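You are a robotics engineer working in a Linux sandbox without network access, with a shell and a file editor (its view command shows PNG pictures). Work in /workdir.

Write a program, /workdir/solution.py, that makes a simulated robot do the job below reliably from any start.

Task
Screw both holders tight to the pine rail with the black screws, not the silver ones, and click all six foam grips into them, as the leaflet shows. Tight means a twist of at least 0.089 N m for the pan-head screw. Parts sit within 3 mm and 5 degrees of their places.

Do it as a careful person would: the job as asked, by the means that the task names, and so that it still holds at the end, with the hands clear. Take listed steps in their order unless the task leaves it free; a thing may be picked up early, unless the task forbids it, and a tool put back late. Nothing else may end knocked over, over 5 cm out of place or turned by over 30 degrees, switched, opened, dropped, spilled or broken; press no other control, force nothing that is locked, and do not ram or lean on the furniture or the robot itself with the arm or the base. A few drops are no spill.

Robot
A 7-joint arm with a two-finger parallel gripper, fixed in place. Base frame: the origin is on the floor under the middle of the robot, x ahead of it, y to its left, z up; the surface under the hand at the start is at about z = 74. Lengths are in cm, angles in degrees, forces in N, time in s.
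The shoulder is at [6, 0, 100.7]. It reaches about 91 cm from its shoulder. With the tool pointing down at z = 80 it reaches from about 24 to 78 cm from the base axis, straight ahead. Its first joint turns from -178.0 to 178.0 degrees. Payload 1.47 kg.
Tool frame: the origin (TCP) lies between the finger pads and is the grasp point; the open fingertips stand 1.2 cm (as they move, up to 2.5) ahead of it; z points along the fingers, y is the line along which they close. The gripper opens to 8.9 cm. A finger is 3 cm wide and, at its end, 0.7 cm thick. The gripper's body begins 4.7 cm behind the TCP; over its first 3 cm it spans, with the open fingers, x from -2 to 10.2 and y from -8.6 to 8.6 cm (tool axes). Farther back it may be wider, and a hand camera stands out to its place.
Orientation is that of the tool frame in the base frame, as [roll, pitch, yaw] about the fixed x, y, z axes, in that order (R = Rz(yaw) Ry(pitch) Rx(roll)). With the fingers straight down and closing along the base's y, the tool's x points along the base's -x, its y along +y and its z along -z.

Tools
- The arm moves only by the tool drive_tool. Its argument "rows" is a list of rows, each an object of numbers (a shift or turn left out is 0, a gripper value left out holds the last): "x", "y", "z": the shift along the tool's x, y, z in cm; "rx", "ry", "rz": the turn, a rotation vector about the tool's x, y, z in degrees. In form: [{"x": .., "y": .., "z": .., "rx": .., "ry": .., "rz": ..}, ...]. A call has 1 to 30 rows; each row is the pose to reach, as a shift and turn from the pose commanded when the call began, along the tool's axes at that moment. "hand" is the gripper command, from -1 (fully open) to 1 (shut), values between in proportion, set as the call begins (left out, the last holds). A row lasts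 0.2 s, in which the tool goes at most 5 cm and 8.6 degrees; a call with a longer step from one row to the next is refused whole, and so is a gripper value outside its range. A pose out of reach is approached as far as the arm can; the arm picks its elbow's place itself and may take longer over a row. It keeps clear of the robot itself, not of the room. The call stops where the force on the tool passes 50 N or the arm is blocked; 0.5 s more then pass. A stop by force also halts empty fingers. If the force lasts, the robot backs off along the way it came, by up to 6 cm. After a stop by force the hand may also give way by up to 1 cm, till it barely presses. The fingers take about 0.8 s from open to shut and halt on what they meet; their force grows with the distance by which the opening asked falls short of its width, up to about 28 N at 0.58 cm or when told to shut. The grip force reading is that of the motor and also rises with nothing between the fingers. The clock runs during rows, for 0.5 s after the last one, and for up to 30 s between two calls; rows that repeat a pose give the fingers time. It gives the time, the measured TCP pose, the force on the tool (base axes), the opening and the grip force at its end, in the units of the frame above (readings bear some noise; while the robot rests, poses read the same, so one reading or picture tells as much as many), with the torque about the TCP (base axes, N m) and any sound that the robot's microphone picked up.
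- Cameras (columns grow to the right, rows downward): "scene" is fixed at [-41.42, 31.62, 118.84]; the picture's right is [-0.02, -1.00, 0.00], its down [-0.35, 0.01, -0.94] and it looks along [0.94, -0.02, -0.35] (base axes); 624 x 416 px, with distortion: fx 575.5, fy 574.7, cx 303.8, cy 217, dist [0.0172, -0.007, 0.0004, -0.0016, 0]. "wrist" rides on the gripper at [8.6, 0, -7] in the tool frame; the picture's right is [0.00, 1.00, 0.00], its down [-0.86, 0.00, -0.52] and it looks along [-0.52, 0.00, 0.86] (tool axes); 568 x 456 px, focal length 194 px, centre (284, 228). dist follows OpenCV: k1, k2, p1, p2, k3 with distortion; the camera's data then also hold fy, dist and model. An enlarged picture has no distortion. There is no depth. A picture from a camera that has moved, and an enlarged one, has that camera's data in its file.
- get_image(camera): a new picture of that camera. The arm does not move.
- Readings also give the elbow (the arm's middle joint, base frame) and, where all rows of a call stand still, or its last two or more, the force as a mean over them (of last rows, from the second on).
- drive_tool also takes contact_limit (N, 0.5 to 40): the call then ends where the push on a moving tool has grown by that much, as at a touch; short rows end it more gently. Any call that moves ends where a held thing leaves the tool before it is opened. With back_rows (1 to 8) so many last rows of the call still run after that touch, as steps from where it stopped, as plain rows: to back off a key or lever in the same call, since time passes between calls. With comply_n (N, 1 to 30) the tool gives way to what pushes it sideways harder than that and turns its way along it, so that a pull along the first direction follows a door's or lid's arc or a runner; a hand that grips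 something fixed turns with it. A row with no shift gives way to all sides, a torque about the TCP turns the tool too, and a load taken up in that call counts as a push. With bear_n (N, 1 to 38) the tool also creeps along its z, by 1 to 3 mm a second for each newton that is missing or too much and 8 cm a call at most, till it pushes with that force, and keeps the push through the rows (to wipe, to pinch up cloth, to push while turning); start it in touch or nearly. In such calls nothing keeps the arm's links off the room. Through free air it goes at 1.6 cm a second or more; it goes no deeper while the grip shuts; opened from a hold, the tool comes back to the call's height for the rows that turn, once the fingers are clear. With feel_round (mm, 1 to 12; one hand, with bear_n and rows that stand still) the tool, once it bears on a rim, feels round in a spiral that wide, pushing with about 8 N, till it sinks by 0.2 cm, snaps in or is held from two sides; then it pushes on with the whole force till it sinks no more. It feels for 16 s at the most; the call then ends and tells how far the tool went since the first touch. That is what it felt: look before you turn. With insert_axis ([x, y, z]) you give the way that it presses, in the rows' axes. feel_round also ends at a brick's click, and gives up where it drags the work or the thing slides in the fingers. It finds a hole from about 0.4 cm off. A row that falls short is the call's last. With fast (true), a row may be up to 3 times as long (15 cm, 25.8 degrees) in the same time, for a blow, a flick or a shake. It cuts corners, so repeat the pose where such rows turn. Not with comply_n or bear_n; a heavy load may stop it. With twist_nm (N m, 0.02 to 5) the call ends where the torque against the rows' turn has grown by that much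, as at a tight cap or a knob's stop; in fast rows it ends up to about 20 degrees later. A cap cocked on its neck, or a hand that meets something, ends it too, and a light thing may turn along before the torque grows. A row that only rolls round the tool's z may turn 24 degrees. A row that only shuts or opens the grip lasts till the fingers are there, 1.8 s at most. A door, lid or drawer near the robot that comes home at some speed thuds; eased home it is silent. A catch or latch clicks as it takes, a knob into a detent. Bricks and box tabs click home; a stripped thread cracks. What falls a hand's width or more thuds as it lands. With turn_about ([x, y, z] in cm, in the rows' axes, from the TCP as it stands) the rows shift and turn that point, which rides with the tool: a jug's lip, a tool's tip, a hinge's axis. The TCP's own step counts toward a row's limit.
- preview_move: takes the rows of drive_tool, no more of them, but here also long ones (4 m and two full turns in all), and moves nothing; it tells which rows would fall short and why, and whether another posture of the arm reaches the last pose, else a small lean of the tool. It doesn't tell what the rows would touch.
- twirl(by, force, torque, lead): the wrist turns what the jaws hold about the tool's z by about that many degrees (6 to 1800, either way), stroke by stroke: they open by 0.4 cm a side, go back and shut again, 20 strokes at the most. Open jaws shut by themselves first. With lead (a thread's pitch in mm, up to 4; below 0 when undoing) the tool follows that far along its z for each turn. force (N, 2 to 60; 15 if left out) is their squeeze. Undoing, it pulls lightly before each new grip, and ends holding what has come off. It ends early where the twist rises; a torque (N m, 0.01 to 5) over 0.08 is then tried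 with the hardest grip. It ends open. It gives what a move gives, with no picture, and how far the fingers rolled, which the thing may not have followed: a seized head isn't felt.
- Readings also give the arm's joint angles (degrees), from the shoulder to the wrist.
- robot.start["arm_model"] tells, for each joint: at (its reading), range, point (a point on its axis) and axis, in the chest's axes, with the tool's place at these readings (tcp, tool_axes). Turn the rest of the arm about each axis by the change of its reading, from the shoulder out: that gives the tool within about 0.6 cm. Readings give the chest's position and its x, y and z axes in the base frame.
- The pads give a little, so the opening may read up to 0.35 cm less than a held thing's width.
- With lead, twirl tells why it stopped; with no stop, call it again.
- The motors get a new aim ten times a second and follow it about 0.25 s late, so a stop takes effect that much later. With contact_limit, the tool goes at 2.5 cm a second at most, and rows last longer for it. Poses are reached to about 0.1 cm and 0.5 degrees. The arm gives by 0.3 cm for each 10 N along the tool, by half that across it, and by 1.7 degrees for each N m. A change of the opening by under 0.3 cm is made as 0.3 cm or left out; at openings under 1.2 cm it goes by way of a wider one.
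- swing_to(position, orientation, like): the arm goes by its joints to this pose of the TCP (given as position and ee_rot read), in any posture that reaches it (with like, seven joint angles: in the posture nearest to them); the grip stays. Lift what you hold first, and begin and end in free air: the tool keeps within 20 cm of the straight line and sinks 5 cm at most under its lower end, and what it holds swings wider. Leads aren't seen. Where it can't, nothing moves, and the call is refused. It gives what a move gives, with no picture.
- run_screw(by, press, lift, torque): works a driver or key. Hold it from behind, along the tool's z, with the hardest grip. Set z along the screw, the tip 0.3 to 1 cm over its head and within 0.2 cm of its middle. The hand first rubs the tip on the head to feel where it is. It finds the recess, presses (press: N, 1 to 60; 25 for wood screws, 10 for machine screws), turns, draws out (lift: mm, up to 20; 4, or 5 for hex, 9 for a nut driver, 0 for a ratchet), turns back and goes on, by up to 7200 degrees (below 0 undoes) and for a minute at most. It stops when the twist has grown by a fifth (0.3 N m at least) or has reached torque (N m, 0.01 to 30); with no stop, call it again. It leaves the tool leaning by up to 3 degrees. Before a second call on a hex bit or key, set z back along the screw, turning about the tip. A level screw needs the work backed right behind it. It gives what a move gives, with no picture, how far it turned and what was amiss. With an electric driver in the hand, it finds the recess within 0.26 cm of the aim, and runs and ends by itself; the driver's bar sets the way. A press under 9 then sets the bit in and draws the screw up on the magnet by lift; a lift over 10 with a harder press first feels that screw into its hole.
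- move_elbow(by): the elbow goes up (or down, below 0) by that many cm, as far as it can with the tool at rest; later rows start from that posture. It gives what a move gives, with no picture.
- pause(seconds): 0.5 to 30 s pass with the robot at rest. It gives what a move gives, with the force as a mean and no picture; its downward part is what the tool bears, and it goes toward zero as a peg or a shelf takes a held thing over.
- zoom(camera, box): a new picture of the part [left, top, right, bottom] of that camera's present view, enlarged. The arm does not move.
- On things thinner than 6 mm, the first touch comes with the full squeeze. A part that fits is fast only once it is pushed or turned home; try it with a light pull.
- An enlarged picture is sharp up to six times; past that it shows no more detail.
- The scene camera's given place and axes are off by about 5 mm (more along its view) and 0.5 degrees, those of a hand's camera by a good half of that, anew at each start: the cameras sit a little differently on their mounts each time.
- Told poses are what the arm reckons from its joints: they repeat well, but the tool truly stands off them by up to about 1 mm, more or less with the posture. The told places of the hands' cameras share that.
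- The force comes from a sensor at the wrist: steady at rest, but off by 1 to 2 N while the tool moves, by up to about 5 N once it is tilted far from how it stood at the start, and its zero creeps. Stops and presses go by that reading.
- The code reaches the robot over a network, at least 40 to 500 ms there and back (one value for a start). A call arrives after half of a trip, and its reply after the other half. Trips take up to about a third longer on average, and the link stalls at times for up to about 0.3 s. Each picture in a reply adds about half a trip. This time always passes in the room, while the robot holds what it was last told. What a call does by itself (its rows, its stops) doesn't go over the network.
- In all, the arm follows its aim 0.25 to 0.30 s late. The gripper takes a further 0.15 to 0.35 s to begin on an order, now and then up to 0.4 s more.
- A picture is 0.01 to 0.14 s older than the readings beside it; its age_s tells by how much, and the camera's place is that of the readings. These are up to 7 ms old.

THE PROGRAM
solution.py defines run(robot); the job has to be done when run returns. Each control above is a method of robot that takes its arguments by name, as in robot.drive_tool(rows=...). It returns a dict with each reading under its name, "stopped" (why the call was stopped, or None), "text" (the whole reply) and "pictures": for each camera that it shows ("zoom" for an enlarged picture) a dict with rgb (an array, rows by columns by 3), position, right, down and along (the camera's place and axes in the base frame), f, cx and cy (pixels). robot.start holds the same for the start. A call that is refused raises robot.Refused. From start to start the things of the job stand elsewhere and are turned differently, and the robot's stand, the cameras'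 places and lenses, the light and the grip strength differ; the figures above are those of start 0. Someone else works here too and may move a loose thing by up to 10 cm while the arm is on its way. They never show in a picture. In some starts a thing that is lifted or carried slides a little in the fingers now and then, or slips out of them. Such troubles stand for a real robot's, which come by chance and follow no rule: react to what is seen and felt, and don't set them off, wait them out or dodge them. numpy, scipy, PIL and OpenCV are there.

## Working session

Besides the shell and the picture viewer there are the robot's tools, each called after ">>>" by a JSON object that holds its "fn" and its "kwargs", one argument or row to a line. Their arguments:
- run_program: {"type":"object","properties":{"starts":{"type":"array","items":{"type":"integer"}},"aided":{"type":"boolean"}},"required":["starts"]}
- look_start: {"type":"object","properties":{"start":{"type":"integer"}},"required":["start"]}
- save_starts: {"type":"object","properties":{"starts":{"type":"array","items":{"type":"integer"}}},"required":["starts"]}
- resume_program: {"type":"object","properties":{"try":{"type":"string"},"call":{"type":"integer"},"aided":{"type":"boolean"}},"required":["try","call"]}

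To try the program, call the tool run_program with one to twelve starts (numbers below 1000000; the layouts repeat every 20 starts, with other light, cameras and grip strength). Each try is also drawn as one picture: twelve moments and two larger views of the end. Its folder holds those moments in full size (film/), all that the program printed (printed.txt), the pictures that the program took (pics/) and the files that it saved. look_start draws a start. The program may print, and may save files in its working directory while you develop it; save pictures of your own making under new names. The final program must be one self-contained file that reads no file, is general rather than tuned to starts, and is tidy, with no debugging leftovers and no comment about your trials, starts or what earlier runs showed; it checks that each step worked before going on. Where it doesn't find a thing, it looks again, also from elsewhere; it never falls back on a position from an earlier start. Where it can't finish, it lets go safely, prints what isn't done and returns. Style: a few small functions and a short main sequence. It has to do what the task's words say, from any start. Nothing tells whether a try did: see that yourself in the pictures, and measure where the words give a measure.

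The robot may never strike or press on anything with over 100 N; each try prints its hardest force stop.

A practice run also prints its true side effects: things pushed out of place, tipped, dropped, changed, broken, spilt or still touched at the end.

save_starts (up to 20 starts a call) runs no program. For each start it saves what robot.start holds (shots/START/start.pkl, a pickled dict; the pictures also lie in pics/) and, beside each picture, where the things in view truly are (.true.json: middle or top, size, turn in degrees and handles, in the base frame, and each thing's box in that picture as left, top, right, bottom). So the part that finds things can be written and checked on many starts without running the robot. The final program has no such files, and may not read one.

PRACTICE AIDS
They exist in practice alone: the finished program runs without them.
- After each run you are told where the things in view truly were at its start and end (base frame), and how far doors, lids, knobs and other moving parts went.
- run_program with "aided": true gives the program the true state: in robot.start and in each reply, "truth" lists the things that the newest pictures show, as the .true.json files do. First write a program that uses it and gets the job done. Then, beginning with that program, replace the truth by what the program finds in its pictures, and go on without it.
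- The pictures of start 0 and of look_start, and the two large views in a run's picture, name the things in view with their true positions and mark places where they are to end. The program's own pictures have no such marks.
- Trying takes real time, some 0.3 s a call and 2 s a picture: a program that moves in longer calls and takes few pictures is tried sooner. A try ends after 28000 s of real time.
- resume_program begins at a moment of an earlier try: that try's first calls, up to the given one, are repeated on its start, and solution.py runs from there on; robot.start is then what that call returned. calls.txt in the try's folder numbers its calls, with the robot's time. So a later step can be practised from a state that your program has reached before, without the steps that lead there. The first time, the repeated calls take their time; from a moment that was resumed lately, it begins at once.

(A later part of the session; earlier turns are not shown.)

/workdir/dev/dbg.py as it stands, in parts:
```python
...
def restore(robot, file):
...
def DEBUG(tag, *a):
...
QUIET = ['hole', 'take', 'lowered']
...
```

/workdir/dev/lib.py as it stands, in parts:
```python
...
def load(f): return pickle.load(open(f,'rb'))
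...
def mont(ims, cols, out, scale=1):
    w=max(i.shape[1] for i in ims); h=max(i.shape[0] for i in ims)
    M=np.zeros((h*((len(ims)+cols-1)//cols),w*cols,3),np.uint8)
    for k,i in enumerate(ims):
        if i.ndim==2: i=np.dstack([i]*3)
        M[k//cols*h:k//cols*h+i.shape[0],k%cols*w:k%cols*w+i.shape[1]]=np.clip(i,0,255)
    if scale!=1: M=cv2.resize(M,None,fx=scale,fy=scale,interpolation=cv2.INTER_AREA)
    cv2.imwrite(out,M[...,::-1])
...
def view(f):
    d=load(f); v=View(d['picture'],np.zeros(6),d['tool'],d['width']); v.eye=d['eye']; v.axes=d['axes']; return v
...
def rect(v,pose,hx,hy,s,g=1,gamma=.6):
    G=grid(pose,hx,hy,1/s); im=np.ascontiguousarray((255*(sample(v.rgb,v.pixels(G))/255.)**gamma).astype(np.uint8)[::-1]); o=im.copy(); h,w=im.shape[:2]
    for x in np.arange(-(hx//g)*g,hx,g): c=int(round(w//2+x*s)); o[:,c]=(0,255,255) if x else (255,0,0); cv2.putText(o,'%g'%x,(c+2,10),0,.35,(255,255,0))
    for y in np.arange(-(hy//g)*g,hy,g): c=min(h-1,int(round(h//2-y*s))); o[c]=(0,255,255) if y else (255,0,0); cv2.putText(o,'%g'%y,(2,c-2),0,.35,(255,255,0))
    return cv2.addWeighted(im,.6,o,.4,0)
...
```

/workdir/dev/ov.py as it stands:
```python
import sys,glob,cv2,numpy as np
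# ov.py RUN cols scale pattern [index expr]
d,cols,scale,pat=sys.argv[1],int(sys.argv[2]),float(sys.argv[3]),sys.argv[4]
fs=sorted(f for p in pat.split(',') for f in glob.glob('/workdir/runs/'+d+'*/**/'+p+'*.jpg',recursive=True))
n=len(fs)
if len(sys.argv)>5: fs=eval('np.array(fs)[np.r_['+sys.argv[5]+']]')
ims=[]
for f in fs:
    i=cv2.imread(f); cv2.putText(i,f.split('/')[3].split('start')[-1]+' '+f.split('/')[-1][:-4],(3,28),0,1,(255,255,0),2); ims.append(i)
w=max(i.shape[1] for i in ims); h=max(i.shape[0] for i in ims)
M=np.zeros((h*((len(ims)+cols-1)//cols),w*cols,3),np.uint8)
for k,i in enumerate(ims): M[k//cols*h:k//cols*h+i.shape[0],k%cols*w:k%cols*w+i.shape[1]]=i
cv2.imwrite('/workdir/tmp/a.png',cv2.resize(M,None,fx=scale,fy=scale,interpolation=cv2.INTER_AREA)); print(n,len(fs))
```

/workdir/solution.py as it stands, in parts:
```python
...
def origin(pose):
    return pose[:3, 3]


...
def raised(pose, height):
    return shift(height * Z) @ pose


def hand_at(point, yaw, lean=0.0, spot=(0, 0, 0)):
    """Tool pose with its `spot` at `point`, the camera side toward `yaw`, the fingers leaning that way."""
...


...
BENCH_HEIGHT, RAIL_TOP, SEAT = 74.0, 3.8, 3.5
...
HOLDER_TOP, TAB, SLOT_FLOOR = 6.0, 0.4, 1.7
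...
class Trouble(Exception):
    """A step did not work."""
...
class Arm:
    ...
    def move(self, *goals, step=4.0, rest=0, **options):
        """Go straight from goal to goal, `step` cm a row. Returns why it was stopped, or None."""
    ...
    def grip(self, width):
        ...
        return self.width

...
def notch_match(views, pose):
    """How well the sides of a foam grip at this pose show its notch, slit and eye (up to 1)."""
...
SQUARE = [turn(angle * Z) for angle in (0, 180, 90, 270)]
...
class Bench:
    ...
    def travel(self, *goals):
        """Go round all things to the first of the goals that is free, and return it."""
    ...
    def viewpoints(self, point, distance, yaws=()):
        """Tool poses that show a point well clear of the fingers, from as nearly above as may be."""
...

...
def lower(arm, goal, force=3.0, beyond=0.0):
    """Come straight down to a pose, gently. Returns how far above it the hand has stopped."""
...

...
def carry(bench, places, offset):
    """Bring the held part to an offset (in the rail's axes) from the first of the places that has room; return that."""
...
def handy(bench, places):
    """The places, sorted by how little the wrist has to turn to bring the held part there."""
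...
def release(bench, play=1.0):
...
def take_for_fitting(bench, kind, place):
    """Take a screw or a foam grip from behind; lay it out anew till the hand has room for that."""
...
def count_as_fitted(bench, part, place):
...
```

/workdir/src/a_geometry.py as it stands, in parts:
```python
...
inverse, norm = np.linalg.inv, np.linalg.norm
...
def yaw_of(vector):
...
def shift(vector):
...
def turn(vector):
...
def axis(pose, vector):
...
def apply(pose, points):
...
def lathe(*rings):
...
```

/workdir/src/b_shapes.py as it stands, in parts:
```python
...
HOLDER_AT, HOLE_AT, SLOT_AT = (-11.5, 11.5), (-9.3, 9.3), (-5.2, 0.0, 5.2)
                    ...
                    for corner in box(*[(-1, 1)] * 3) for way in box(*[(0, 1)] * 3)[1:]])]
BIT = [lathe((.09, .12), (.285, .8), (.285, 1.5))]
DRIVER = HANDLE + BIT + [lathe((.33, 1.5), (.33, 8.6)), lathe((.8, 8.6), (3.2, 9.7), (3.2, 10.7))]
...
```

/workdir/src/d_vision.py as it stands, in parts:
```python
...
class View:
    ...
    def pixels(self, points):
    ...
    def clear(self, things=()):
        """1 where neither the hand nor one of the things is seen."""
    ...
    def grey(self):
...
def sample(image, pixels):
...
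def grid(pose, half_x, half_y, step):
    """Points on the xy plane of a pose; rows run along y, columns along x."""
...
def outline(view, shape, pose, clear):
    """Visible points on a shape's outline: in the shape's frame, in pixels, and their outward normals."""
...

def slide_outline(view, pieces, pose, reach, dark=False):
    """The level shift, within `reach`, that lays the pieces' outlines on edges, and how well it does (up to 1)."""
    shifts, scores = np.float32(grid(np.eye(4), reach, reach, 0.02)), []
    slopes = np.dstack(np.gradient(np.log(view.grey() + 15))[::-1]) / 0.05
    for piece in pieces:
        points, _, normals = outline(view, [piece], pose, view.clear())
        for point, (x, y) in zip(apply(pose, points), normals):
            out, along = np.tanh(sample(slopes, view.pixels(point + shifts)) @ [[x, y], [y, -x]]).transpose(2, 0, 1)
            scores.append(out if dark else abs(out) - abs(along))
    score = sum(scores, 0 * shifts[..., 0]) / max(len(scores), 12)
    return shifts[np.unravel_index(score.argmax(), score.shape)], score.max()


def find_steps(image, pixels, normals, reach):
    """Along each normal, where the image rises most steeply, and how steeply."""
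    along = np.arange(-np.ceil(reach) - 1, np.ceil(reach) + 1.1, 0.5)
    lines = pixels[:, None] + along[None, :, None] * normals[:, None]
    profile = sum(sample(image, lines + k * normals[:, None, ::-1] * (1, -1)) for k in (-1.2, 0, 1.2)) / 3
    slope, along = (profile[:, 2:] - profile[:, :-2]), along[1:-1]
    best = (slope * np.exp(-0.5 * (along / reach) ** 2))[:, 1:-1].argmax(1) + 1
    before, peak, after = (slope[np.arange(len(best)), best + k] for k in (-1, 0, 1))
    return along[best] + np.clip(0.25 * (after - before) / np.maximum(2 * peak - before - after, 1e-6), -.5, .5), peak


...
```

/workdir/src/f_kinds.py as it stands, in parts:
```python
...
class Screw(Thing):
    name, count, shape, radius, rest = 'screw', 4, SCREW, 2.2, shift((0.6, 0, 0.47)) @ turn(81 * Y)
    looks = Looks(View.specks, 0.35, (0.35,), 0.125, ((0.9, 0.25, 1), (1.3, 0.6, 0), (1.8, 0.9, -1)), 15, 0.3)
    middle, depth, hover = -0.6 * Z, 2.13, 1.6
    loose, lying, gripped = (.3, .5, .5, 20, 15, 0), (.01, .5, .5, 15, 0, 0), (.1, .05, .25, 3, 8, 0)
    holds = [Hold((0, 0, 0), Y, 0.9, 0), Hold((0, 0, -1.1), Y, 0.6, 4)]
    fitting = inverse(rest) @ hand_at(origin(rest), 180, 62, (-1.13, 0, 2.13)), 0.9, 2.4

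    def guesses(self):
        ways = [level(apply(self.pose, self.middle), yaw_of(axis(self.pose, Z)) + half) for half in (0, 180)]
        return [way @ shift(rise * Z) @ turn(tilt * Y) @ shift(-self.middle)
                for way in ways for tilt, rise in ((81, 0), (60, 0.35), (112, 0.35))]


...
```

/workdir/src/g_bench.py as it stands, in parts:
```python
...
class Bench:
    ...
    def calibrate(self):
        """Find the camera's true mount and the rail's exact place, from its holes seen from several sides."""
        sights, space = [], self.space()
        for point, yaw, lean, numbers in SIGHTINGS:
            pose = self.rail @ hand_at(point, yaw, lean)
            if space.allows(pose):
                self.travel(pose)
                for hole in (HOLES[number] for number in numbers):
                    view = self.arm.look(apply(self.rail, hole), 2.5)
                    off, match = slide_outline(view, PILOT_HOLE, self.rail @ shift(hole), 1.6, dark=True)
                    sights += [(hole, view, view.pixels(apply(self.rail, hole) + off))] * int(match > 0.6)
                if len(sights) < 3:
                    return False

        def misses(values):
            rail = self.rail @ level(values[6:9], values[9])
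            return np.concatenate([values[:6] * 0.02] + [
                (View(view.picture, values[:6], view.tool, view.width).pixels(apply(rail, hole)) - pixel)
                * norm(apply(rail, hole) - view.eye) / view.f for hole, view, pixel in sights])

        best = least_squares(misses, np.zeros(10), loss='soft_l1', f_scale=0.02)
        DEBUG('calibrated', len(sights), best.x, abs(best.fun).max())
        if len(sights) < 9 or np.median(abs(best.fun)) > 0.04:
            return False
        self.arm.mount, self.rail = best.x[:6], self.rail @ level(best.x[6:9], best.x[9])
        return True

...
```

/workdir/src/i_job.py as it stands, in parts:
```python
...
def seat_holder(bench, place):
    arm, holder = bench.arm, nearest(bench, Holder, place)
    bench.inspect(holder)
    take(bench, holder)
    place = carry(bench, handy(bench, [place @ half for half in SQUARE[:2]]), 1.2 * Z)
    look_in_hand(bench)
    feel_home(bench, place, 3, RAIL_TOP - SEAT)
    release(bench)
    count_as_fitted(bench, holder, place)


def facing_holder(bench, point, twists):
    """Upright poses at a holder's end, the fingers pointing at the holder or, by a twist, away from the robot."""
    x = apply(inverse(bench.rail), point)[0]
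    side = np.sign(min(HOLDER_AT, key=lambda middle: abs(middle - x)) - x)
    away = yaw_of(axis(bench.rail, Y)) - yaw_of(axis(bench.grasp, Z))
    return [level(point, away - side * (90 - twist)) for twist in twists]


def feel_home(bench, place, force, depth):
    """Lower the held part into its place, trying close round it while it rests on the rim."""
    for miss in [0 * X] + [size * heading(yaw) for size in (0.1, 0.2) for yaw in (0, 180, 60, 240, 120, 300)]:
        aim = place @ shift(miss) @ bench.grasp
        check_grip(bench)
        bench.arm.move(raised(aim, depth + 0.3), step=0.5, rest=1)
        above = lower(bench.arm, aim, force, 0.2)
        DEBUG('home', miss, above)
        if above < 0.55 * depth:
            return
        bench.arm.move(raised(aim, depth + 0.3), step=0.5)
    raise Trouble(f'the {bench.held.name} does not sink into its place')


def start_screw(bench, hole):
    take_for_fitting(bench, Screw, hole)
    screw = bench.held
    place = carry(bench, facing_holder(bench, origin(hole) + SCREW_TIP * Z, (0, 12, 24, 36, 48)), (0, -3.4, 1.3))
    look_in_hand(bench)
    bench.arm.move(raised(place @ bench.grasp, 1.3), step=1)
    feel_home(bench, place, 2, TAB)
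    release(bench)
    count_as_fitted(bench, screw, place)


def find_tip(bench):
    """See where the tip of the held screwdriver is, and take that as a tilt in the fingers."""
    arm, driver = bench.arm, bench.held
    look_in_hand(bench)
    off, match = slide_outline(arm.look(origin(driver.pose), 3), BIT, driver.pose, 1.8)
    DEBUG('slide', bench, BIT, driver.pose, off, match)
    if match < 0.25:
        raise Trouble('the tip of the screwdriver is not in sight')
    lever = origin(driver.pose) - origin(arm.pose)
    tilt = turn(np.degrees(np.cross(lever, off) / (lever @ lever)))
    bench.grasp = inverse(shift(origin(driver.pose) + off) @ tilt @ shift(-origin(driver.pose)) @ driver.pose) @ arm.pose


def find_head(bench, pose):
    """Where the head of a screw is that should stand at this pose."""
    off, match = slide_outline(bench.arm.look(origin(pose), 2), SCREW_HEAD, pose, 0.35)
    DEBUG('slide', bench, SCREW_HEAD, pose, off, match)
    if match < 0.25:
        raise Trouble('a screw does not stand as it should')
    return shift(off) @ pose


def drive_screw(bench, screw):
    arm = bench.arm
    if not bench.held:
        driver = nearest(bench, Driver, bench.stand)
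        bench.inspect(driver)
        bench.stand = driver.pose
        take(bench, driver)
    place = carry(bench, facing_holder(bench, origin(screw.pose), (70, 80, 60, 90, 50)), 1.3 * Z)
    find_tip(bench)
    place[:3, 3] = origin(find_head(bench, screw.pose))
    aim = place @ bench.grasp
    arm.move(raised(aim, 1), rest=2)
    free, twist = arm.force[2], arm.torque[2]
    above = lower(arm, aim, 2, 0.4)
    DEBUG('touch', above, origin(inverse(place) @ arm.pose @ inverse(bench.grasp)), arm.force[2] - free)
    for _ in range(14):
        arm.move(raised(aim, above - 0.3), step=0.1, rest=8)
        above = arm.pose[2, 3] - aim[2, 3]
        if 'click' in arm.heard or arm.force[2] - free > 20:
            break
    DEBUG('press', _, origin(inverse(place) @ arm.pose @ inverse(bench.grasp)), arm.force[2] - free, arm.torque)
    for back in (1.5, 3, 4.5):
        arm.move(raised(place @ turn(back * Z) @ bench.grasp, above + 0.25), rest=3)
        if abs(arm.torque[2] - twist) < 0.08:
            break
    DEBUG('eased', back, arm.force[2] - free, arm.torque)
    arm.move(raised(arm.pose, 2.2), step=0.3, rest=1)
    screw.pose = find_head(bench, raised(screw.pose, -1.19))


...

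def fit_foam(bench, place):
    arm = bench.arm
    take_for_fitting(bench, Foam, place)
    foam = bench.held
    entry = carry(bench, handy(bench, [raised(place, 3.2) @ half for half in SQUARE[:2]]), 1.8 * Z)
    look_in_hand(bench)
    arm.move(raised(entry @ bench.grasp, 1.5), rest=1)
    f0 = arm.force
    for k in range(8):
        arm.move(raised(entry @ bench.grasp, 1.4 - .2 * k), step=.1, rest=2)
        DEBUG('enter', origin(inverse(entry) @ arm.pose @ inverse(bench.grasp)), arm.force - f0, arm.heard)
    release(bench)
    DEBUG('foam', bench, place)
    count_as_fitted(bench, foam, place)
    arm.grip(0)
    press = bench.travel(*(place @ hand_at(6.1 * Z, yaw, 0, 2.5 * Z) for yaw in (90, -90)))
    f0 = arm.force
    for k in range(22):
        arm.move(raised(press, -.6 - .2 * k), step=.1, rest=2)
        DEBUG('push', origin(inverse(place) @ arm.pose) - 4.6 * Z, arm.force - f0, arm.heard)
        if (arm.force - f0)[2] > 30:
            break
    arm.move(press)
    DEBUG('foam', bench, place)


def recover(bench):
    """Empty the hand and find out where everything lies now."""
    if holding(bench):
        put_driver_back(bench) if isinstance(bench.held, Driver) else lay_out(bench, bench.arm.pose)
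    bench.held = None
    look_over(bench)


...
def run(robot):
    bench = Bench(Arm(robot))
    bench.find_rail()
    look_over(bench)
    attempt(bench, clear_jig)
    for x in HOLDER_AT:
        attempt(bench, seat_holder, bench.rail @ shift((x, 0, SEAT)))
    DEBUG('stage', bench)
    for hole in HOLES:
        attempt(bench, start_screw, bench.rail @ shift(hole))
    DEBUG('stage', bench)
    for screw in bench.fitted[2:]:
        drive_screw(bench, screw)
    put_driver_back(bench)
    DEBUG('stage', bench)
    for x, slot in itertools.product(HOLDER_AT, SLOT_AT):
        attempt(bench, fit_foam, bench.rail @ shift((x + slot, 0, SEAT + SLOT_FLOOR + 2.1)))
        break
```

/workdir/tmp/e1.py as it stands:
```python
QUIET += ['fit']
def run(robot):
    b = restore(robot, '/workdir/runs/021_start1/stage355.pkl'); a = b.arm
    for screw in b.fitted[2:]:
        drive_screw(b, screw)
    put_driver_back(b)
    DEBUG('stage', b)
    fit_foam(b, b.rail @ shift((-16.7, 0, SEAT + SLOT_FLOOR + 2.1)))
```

View /workdir/tmp/a.png

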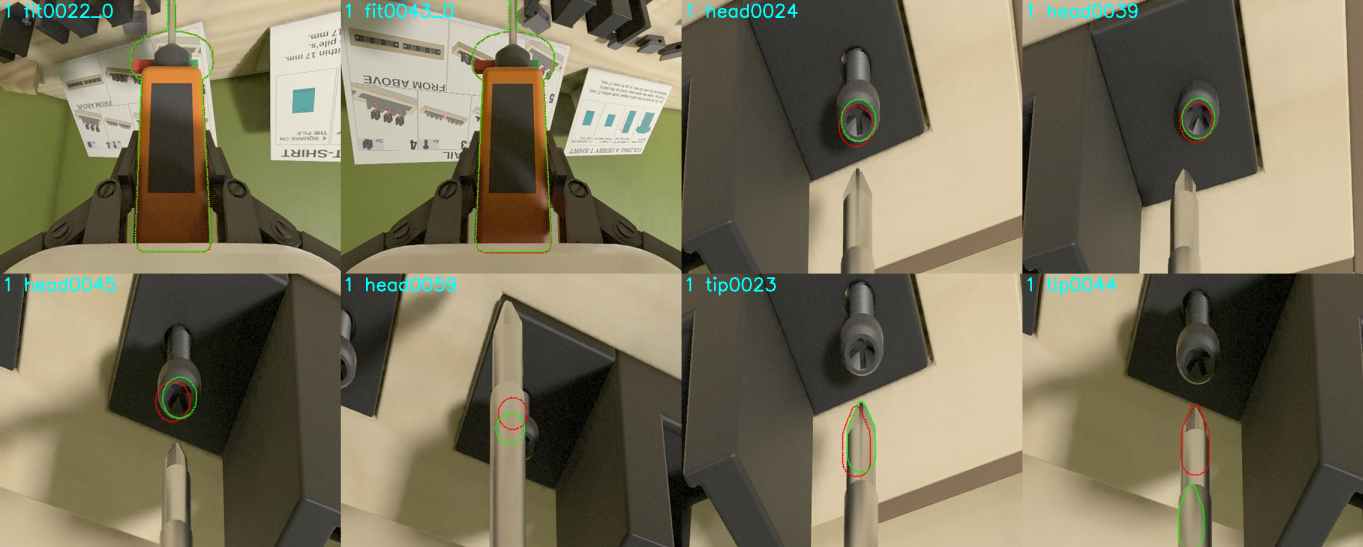

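```bash
cd /workdir && python - <<'E'
s=open('src/d_vision.py').read()
a=s.index('def slide_outline'); b=s.index('def find_steps')
s=s[:a]+'''def slide_outline(view, pieces, pose, reach, dark=False):
    """The level shift, within `reach`, that lays the pieces' outlines on edges, and how well it does (up to 1)."""
    shifts = np.float32(grid(np.eye(4), reach, reach, 0.02))
    slopes = np.dstack(np.gradient(np.log(view.grey() + 15))[::-1]) / 0.05
    score = np.zeros(shifts.shape[:2])
    for piece in pieces:
        points, _, normals = outline(view, [piece], pose, view.clear())
        for point, (x, y) in zip(apply(pose, points), normals):
            out, along = np.tanh(sample(slopes, view.pixels(point + shifts)) @ [[x, y], [y, -x]]).transpose(2, 0, 1)
            score += (out if dark else abs(out) - abs(along)) / max(len(points), 12) / len(pieces)
    return shifts[np.unravel_index(score.argmax(), score.shape)], score.max()


'''+s[b:]
open('src/d_vision.py','w').write(s)
E
cat > tmp/t.py <<'E'
exec(open('/workdir/dev/lib.py').read())
G=load('/workdir/runs/024_start1/stage21.pkl')['d']['grasp']
vs=[view('/workdir/runs/'+f+'.pkl') for f in ['023_start1/tip0021','023_start1/tip0023','024_start1/tip0050','027_start1/tip0023','027_start1/tip0044','027_start1/head0039']]
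for name,T in [('cone%.1f'%h,[lathe((.09,.12),(.275,h))]) for h in (.6,.7,.8)]+[('both%.1f %.2f'%(h,r),[lathe((.09,.12),(.275,.7)),lathe((r,h),(r,5))]) for h in (2.2,2.4,2.6) for r in (.3,.33)]:
    o=[]
    for v in vs:
        D=v.tool@inverse(G); p,q=slide_outline(v,T,D,1.8); o.append('%5.2f %5.2f q%.2f'%(*axis(inverse(D),p)[:2],q))
    print(name,' | '.join(o))
E
python tmp/t.py
```

```text
cone0.6 -0.96  1.61 q0.35 | -0.00 -0.72 q0.35 | -0.11 -0.76 q0.36 | -0.20 -1.21 q0.33 | -0.15 -0.00 q0.32 | -0.38 -1.28 q0.34
cone0.7 -0.02  0.58 q0.35 | -0.03  0.61 q0.32 | -0.12 -0.83 q0.33 | -0.18 -0.05 q0.36 | -0.15 -1.24 q0.29 | -0.37 -1.35 q0.35
cone0.8 -0.87  1.46 q0.33 | -0.03 -0.82 q0.32 | -0.13 -0.89 q0.33 | -0.18 -0.10 q0.33 | -0.06  1.56 q0.27 | -0.36 -1.38 q0.34
both2.2 0.30 -0.05  0.55 q0.39 | -0.09  0.72 q0.33 | -0.10 -0.88 q0.43 | -0.18 -0.05 q0.38 | -0.72 -0.97 q0.36 |  0.44 -0.52 q0.28
both2.2 0.33 -0.02  0.58 q0.40 | -0.04  0.63 q0.38 | -0.11 -0.04 q0.42 |  0.41 -1.13 q0.39 | -0.13  0.18 q0.39 |  0.37 -0.57 q0.28
both2.4 0.30 -0.03  0.56 q0.42 | -0.05  0.60 q0.35 | -0.13 -0.00 q0.41 | -0.19 -0.02 q0.40 | -0.13  0.00 q0.37 | -0.17 -0.02 q0.33
both2.4 0.33 -0.02  0.58 q0.43 | -0.04  0.63 q0.41 | -0.11 -0.04 q0.43 | -0.14  0.02 q0.40 | -0.14  0.02 q0.42 | -0.14  0.03 q0.33
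both2.6 0.30 -0.05  0.55 q0.39 | -0.06 -0.74 q0.34 | -0.14  0.02 q0.41 | -0.20 -0.04 q0.37 | -0.09 -0.09 q0.34 | -0.16 -0.16 q0.20
both2.6 0.33 -0.02  0.58 q0.40 | -0.04  0.59 q0.39 | -0.11 -0.04 q0.44 | -0.17 -0.03 q0.39 | -0.13 -0.10 q0.44 | -0.14 -0.13 q0.24
```

```bash
cd /workdir && cat > tmp/t.py <<'E'
exec(open('/workdir/dev/lib.py').read())
G=load('/workdir/runs/024_start1/stage21.pkl')['d']['grasp']
vs=[view('/workdir/runs/'+f+'.pkl') for f in ['023_start1/tip0021','023_start1/tip0023','024_start1/tip0050','027_start1/tip0023','027_start1/tip0044','027_start1/head0039']]
offs=[(-.03,.58),(-.04,.6),(-.11,-.03),(-.14,0),(-.14,0),(-.14,0)]
ims=[]
for v,o in zip(vs,offs):
    D=v.tool@inverse(G)@shift((*o,0)); e=apply(inverse(D),v.eye)
    ims.append(rect(v,D@turn((yaw_of(e)+90)*Z)@shift(1.5*Z)@turn(90*X),.7,2.2,160,.5))
mont(ims,6,'tmp/a.png')
E
python tmp/t.py
```

```text
(no output)
```

View /workdir/tmp/a.png

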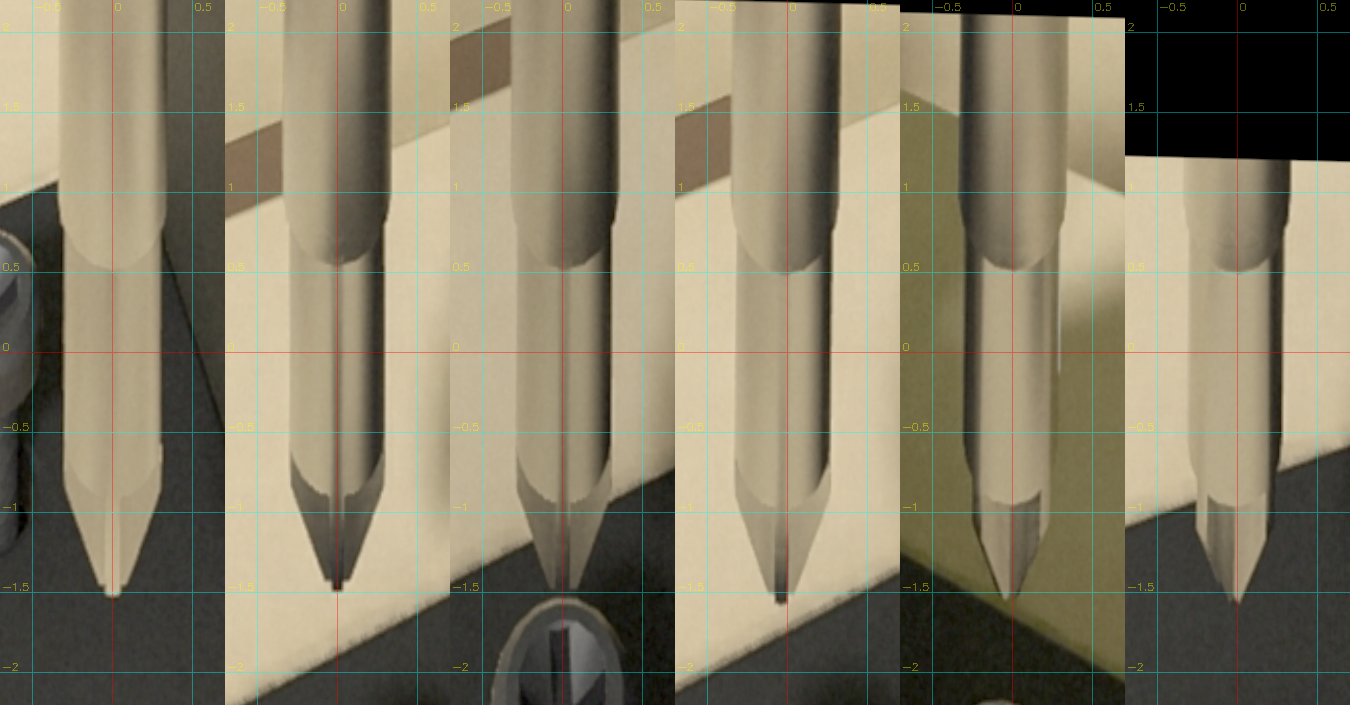

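```bash
cd /workdir && python - <<'E'
s=open('src/d_vision.py').read()
s=s.replace('''reach, dark=False):
    """The level shift, within `reach`, that lays the pieces' outlines on edges, and how well it does (up to 1)."""''','''reach, sign):
    """The level shift, within `reach`, that lays the pieces' outlines on edges, and how well it does (up to 1).

    `sign` is 1 for pieces darker than their background, -1 for lighter ones, and 0 for either.
    """''').replace("(out if dark else abs(out) - abs(along))","(sign * out if sign else abs(out) - abs(along))")
open('src/d_vision.py','w').write(s)
s=open('src/g_bench.py').read().replace("1.6, dark=True)","1.6, 1)")
open('src/g_bench.py','w').write(s)
s=open('src/b_shapes.py').read().replace("BIT = [lathe((.09, .12), (.285, .8), (.285, 1.5))]","BIT = [lathe((.05, .06), (.25, .7), (.29, 1.1), (.29, 1.5))]")
open('src/b_shapes.py','w').write(s)
s=open('src/i_job.py').read()
s=s.replace("BIT, driver.pose, 1.8)","BIT, driver.pose, 1.3, -1)").replace("""    if match < 0.25:
        raise Trouble('the tip""","""    if match < 0.4:
        raise Trouble('the tip""").replace("SCREW_HEAD, pose, 0.35)","SCREW_HEAD, pose, 0.35, 0)")
s=s.replace("""(70, 80, 60, 90, 50)), 1.3 * Z)
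    find_tip(bench)
""","""(70, 80, 60, 90, 50)), (4 * holder_side(bench, origin(screw.pose)), -4.5, 5))
    find_tip(bench)
    arm.move(shift(axis(bench.rail, (0, -4.5, 3))) @ place @ bench.grasp, raised(place @ bench.grasp, 1.4), step=1.5, rest=1)
""")
s=s.replace("""def facing_holder(""",'''def holder_side(bench, point):
    """1 if the middle of the nearest holder is to the right of a point, else -1."""
    x = apply(inverse(bench.rail), point)[0]
    return np.sign(min(HOLDER_AT, key=lambda middle: abs(middle - x)) - x)


def facing_holder(''').replace("""    x = apply(inverse(bench.rail), point)[0]
    side = np.sign(min(HOLDER_AT, key=lambda middle: abs(middle - x)) - x)
    away""","    away").replace("away - side * (90 - twist)","away - holder_side(bench, point) * (90 - twist)")
s=s.replace("above + 0.25), rest=3)","above + 0.25 + back / 10), rest=3)").replace("""8 * Z)
    find_tip(bench)
""","""8 * Z)
""")
open('src/i_job.py','w').write(s)
E
cat src/*.py dev/dbg.py tmp/e1.py > solution.py
```

```text
(no output)
```

>>> {"fn": "resume_program", "kwargs": {
  "try": "021_start1",
  "call": 355,
  "aided": true
}}

```text
start 1: the program crashed; ended at 872 s after 148 calls; force stops 0; side effects: hr grip3 is still touched; picture: runs/028_start1/film.png
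truly, at the start (base frame, cm): three-slot holder middle [26.2, 31.8, 77.0], turned -53.0 degrees; three-slot holder middle [39.4, 31.9, 77.0], turned 129.0 degrees; foam grip middle [11.0, 62.4, 75.3], turned 130.0 degrees; foam grip middle [31.0, 66.1, 75.3], turned 146.0 degrees; foam grip middle [51.7, 49.0, 75.3], turned 110.0 degrees; foam grip middle [37.4, 60.7, 75.3], turned -138.0 degrees; foam grip middle [25.5, 71.4, 75.3], turned -171.0 degrees; foam grip middle [23.8, 61.9, 75.3], turned 165.0 degrees; pan-head screw middle [54.4, 7.6, 74.4], turned -102.0 degrees; boxed screw middle [14.3, 46.5, 74.7], turned 85.0 degrees; boxed screw middle [11.4, 49.1, 74.7], turned -102.0 degrees; boxed screw middle [16.2, 48.4, 74.7], turned -147.0 degrees; screw carton middle [13.6, 48.6, 74.8], turned -41.0 degrees; boxed screw middle [13.1, 50.8, 74.7], turned -88.0 degrees
truly, at the end (base frame, cm): three-slot holder middle [60.5, 27.0, 80.5], turned -45.0 degrees; three-slot holder middle [44.3, 43.2, 80.5], turned 135.0 degrees; foam grip middle [11.0, 62.4, 75.3], turned 130.0 degrees; foam grip middle [31.0, 66.1, 75.3], turned 146.0 degrees; foam grip middle [40.7, 46.9, 86.2], turned 135.0 degrees; foam grip middle [37.4, 60.7, 75.3], turned -138.0 degrees; foam grip middle [25.5, 71.4, 75.3], turned -171.0 degrees; foam grip middle [23.8, 61.9, 75.3], turned 165.0 degrees; pan-head screw middle [37.7, 49.9, 77.4], turned 82.0 degrees; rack top rail middle [52.4, 35.2, 75.9], turned -45.0 degrees; boxed screw middle [16.2, 48.4, 74.7], turned -147.0 degrees; boxed screw middle [14.3, 46.5, 74.7], turned 85.0 degrees; leaflet middle [68.9, 52.8, 87.3], turned -44.0 degrees; screw carton middle [13.6, 48.6, 74.8], turned -41.0 degrees; boxed screw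 middle [13.1, 50.8, 74.7], turned -88.0 degrees; boxed screw middle [11.4, 49.1, 74.7], turned -102.0 degrees
truly, parts that move: way bar (green end pushed in: it drives in; red: o slides from -5 (shut) to 5 (open) mm: 5 at the start, 5 to 5 on the way, 5 at the end; electric cross screwdriver shaft turns from 0 (shut) to 360 (open) degrees: 0 at the start, -8900 to 0 on the way, -8899.9 at the end
  tip0023 [0.   0.04] 0.65
  head0025 [-0.14  0.  ] 0.58
  touch 0.19 [0.02 0.07 0.19] 0.8
    34 heard: click
  press 5 [-0.06  0.09 -1.16] 8.66 [-0.14  0.06  0.44]
  eased 3 -0.41 [-0.04  0.03 -0.05]
  head0038 [-0.1  0. ] 0.49
  tip0043 [ 0.02 -0.16] 0.78
  head0045 [-0.14  0.02] 0.42
  touch 0.1 [ 0.02 -0.01  0.1 ] 0.08
    54 heard: click
  press 5 [ 0.08  0.42 -1.2 ] 9.41 [-0.03 -0.04  0.33]
  eased 3 -1.52 [0.02 0.01 0.03]
  head0058 [-0.14  0.06] 0.52
  tip0063 [ 0.08 -0.06] 0.71
  head0065 [-0.12  0.  ] 0.54
  touch 0.14 [-0.11 -0.09  0.13] -0.21
    74 heard: click
  press 5 [ 0.1   0.18 -1.22] 9.83 [-0.72 -0.19  0.3 ]
  eased 1.5 0.65 [-0.45 -0.4  -0.02]
  head0077 [-0.02  0.06] 0.46
  tip0082 [0.   0.06] 0.74
  head0084 [-0.04  0.08] 0.46
  touch -0.04 [ 0.03 -0.14 -0.04] 0.9
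    94 heard: click
  press 6 [ 0.12  0.16 -1.25] 10.45 [-0.15 -0.48  0.39]
  eased 1.5 5.5 [-0.11 -0.61  0.11]
  head0097 [-0.1   0.08] 0.39
  back -0.02
STAGE call 105 time 802.0 cpu 2
  notch [ 0.5  -0.04 -0.02  0.04]
  notch [ 0.55  0.01 -0.1   0.12]
  fit 146 foam g H 0.08 [ 0.02  0.04 -0.09] [ 0.  0. -0.] err [ 0.04  0.02 -0.04] tilt 1
Traceback (most recent call last):
  File "solution.py", line 1217, in run
    fit_foam(b, b.rail @ shift((-16.7, 0, SEAT + SLOT_FLOOR + 2.1)))
    ~~~~~~~~^^^^^^^^^^^^^^^^^^^^^^^^^^^^^^^^^^^^^^^^^^^^^^^^^^^^^^^^
  File "solution.py", line 1042, in fit_foam
    look_in_hand(bench)
    ~~~~~~~~~~~~^^^^^^^
  File "solution.py", line 838, in look_in_hand
    raise Trouble(f'the {part.name} has shifted in the fingers')
<run_path>.Trouble: the foam grip has shifted in the fingers
```

```bash
cd /workdir && python dev/ov.py 028 4 0.6 fit01,tip0082; tail -3 runs/028_start1/calls.txt
```

```text
8 8
501 870.5 s drive_tool
502 871.9 s drive_tool
503 872.1 s zoom
```

View /workdir/tmp/a.png

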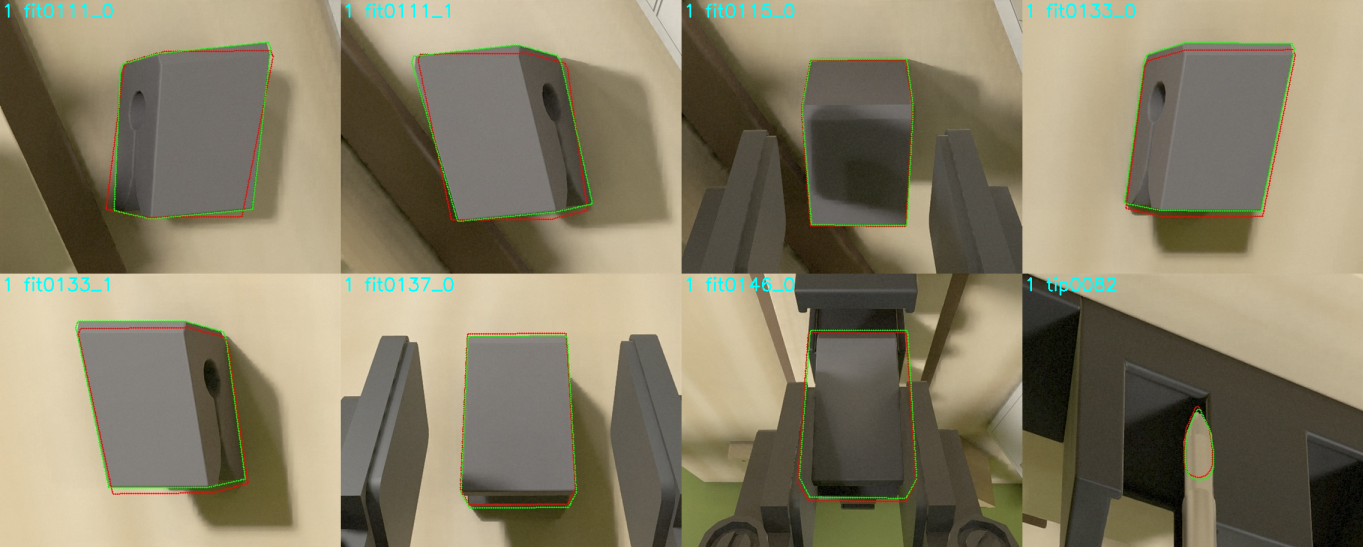

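```bash
cd /workdir && cat > tmp/e1.py <<'E'
QUIET += ['fit']
def run(robot):
    s = pickle.load(open('/workdir/runs/028_start1/pose0146.pkl', 'rb'))[3]; pickle.dump(s, open('s.pkl', 'wb'))
    b = bench = restore(robot, 's.pkl'); a = arm = b.arm; foam = b.held
    place = shift((-.1, .04, 0)) @ b.rail @ shift((-16.7, 0, SEAT + SLOT_FLOOR + 2.1))
    entry = handy(bench, [raised(place, 4.3) @ half for half in SQUARE[:2]])[0]
    arm.move(raised(entry @ bench.grasp, .4), rest=1)
    f0 = arm.force
    for k in range(7):
        arm.move(raised(entry @ bench.grasp, .2 - .25 * k), step=.1, rest=2)
        DEBUG('enter', origin(inverse(entry) @ arm.pose @ inverse(bench.grasp)), arm.force - f0)
    DEBUG('foam', bench, place)
    release(bench)
    DEBUG('foam', bench, place)
    count_as_fitted(bench, foam, place)
    arm.grip(0)
    press = bench.travel(*(place @ hand_at(6.1 * Z, yaw, 0, 2.5 * Z) for yaw in (90, -90)))
    DEBUG('stage', b)
    f0 = arm.force; out = []
    for k in range(22):
        arm.move(raised(press, -.6 - .2 * k), step=.1, rest=2)
        out.append((origin(inverse(place) @ arm.pose)[2] - 4.6, (arm.force - f0)[2], len(arm.heard)))
        if (arm.force - f0)[2] > 30:
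            break
    print(np.array(out).T.round(1))
    arm.move(press)
    DEBUG('foam', bench, place)
    b.travel(*b.viewpoints(origin(place), 20)[18:]); DEBUG('foam', bench, place)
E
cat src/*.py dev/dbg.py tmp/e1.py > solution.py
```

```text
(no output)
```

>>> {"fn": "resume_program", "kwargs": {
  "try": "028_start1",
  "call": 503,
  "aided": true
}}

```text
start 1: the program ran to its end; ended at 945 s after 44 calls; force stops 0; side effects: none; picture: runs/029_start1/film.png
truly, at the start (base frame, cm): three-slot holder middle [26.2, 31.8, 77.0], turned -53.0 degrees; three-slot holder middle [39.4, 31.9, 77.0], turned 129.0 degrees; foam grip middle [11.0, 62.4, 75.3], turned 130.0 degrees; foam grip middle [31.0, 66.1, 75.3], turned 146.0 degrees; foam grip middle [51.7, 49.0, 75.3], turned 110.0 degrees; foam grip middle [37.4, 60.7, 75.3], turned -138.0 degrees; foam grip middle [25.5, 71.4, 75.3], turned -171.0 degrees; foam grip middle [23.8, 61.9, 75.3], turned 165.0 degrees; pan-head screw middle [54.4, 7.6, 74.4], turned -102.0 degrees; boxed screw middle [14.3, 46.5, 74.7], turned 85.0 degrees; boxed screw middle [11.4, 49.1, 74.7], turned -102.0 degrees; boxed screw middle [16.2, 48.4, 74.7], turned -147.0 degrees; screw carton middle [13.6, 48.6, 74.8], turned -41.0 degrees; boxed screw middle [13.1, 50.8, 74.7], turned -88.0 degrees
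truly, at the end (base frame, cm): three-slot holder middle [60.5, 27.0, 80.5], turned -45.0 degrees; three-slot holder middle [44.3, 43.2, 80.5], turned 135.0 degrees; foam grip middle [11.0, 62.4, 75.3], turned 130.0 degrees; foam grip middle [31.0, 66.1, 75.3], turned 146.0 degrees; foam grip middle [40.6, 46.9, 81.2], turned 135.0 degrees; foam grip middle [37.4, 60.7, 75.3], turned -138.0 degrees; foam grip middle [25.5, 71.4, 75.3], turned -171.0 degrees; foam grip middle [23.8, 61.9, 75.3], turned 165.0 degrees; pan-head screw middle [54.0, 33.6, 77.4], turned 138.0 degrees; pan-head screw middle [37.7, 49.9, 77.4], turned 82.0 degrees; rack top rail middle [52.4, 35.2, 75.9], turned -45.0 degrees; boxed screw middle [16.2, 48.4, 74.7], turned -147.0 degrees; boxed screw middle [14.3, 46.5, 74.7], turned 85.0 degrees; screw carton middle [13.6, 48.6, 74.8], turned -41.0 degrees; boxed screw middle [13.1, 50.8, 74.7], turned -88.0 degrees; boxed screw middle [11.4, 49.1, 74.7], turned -102.0 degrees
truly, parts that move: way bar (green end pushed in: it drives in; red: o slides from -5 (shut) to 5 (open) mm: 5 at the start, 5 to 5 on the way, 5 at the end
  enter [0.08 0.05 0.13] [-0.36 -0.11  0.09]
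  enter [-0.04  0.02  0.04] [-0.37 -0.08  0.18]
  enter [ 0.03 -0.05 -0.37] [-0.31  0.11 -0.14]
  enter [ 0.03  0.02 -0.56] [-0.09 -0.84 -0.35]
  enter [-0.   -0.02 -0.77] [ 1.47 -1.5   1.02]
  enter [ 0.04 -0.02 -1.02] [ 0.34 -0.65 -0.13]
  enter [ 0.03  0.03 -1.29] [ 1.75 -1.44  0.61]
  foam err [-0.02 -0.07 -2.9 ] tilt 1
  foam err [-0.02  0.07  0.  ] tilt 0
STAGE call 15 time 899.6 cpu 1
    35 heard: snap
[[ 3.4  3.2  3.   2.8  2.6  2.3  2.2  2.   1.8  1.5  1.4  1.2  1.   0.8  0.6  0.4  0.2 -0.  -0.1 -0.2 -0.2 -0.2]
 [ 0.2  0.2  0.3  0.   0.2  0.2 -0.1 -0.1  0.2  0.2  0.4 -0.2  0.   0.2  0.1  0.2  0.5  0.3  1.9  6.1 12.3 20.5]
 [ 0.   0.   0.   0.   0.   0.   0.   0.   0.   0.   0.   0.   0.   0.   0.   0.   0.   0.   0.  11.   0.   0. ]]
  foam err [-0.02  0.07  0.1 ] tilt 0
  foam err [-0.02  0.07  0.1 ] tilt 0
```

```bash
cd /workdir && python dev/ov.py 029 4 0.7 foam
```

```text
4 4
```

View /workdir/tmp/a.png

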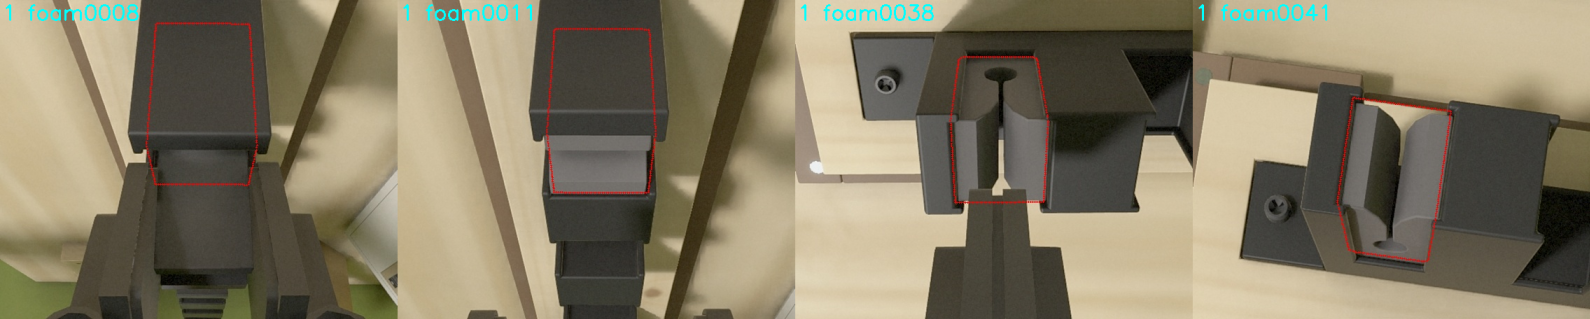

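```bash
cd /workdir && python - <<'E'
s=open('src/i_job.py').read()
a=s.index('def fit_foam'); b=s.index('def recover')
s=s[:a]+'''def fit_foam(bench, place):
    arm = bench.arm
    take_for_fitting(bench, Foam, place)
    foam = bench.held
    entry = carry(bench, handy(bench, [raised(place, 3) @ half for half in SQUARE[:2]]), 2.5 * Z)
    feel_home(bench, entry, 1.8, 0.6)
    release(bench)
    count_as_fitted(bench, foam, place)
    arm.grip(0)
    over = bench.travel(*(bench.rail @ hand_at(apply(inverse(bench.rail) @ place, 6.1 * Z), yaw, 0, 2.5 * Z) for yaw in (90, -90)))
    free, top = arm.force[2], raised(over, -4)
    above = lower(arm, top, 4)
    DEBUG('top', above)
    for _ in range(25):
        if 'snap' in arm.heard or arm.force[2] - free > 38 or above < -1.8:
            break
        above -= 0.2
        arm.move(raised(arm.pose, -0.2), step=0.1, rest=2)
    DEBUG('pushed', _, arm.pose[2, 3] - top[2, 3], arm.force[2] - free)
    arm.move(over, step=1, rest=1)
    DEBUG('foam', bench, place)
    DEBUG('notch', notch_match([arm.last], place))


'''+s[b:]
s=s.replace("def feel_home(bench, place, force, depth):","def feel_home(bench, place, hover, slack):").replace("depth + 0.3","hover").replace("aim, force, 0.2)","aim, 2.5, 0.2)").replace("above < 0.55 * depth","above < slack")
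s=s.replace("feel_home(bench, place, 3, RAIL_TOP - SEAT)","feel_home(bench, place, 0.7, 0.1)").replace("feel_home(bench, place, 2, TAB)","feel_home(bench, place, 0.9, 0.3)")
s=s.replace("""2.1)))
        break
""","""2.1)))
    DEBUG('stage', bench)
""")
open('src/i_job.py','w').write(s)
E
sed -i 's/(.01, .5, .5, 15, 0, 0), (.1, .05, .25, 3, 8, 0)/(.01, .5, .5, 15, 0, 0), (.02, .03, .25, 3, 1.5, 0)/' src/f_kinds.py
cat > tmp/quiet.py <<'E'
import builtins, io
_log = open('log.txt', 'w', buffering=1)
def print(*a, **k):
    builtins.print(*a, **k, file=_log)
    t = ' '.join(map(str, a))
    if any(w in t for w in ('Trying', 'Not done', 'STOPPED', 'thud', 'crack', 'Done', '!!')): builtins.print(t[:200])
E
cat src/*.py dev/dbg.py tmp/quiet.py > solution.py
```

```text
(no output)
```

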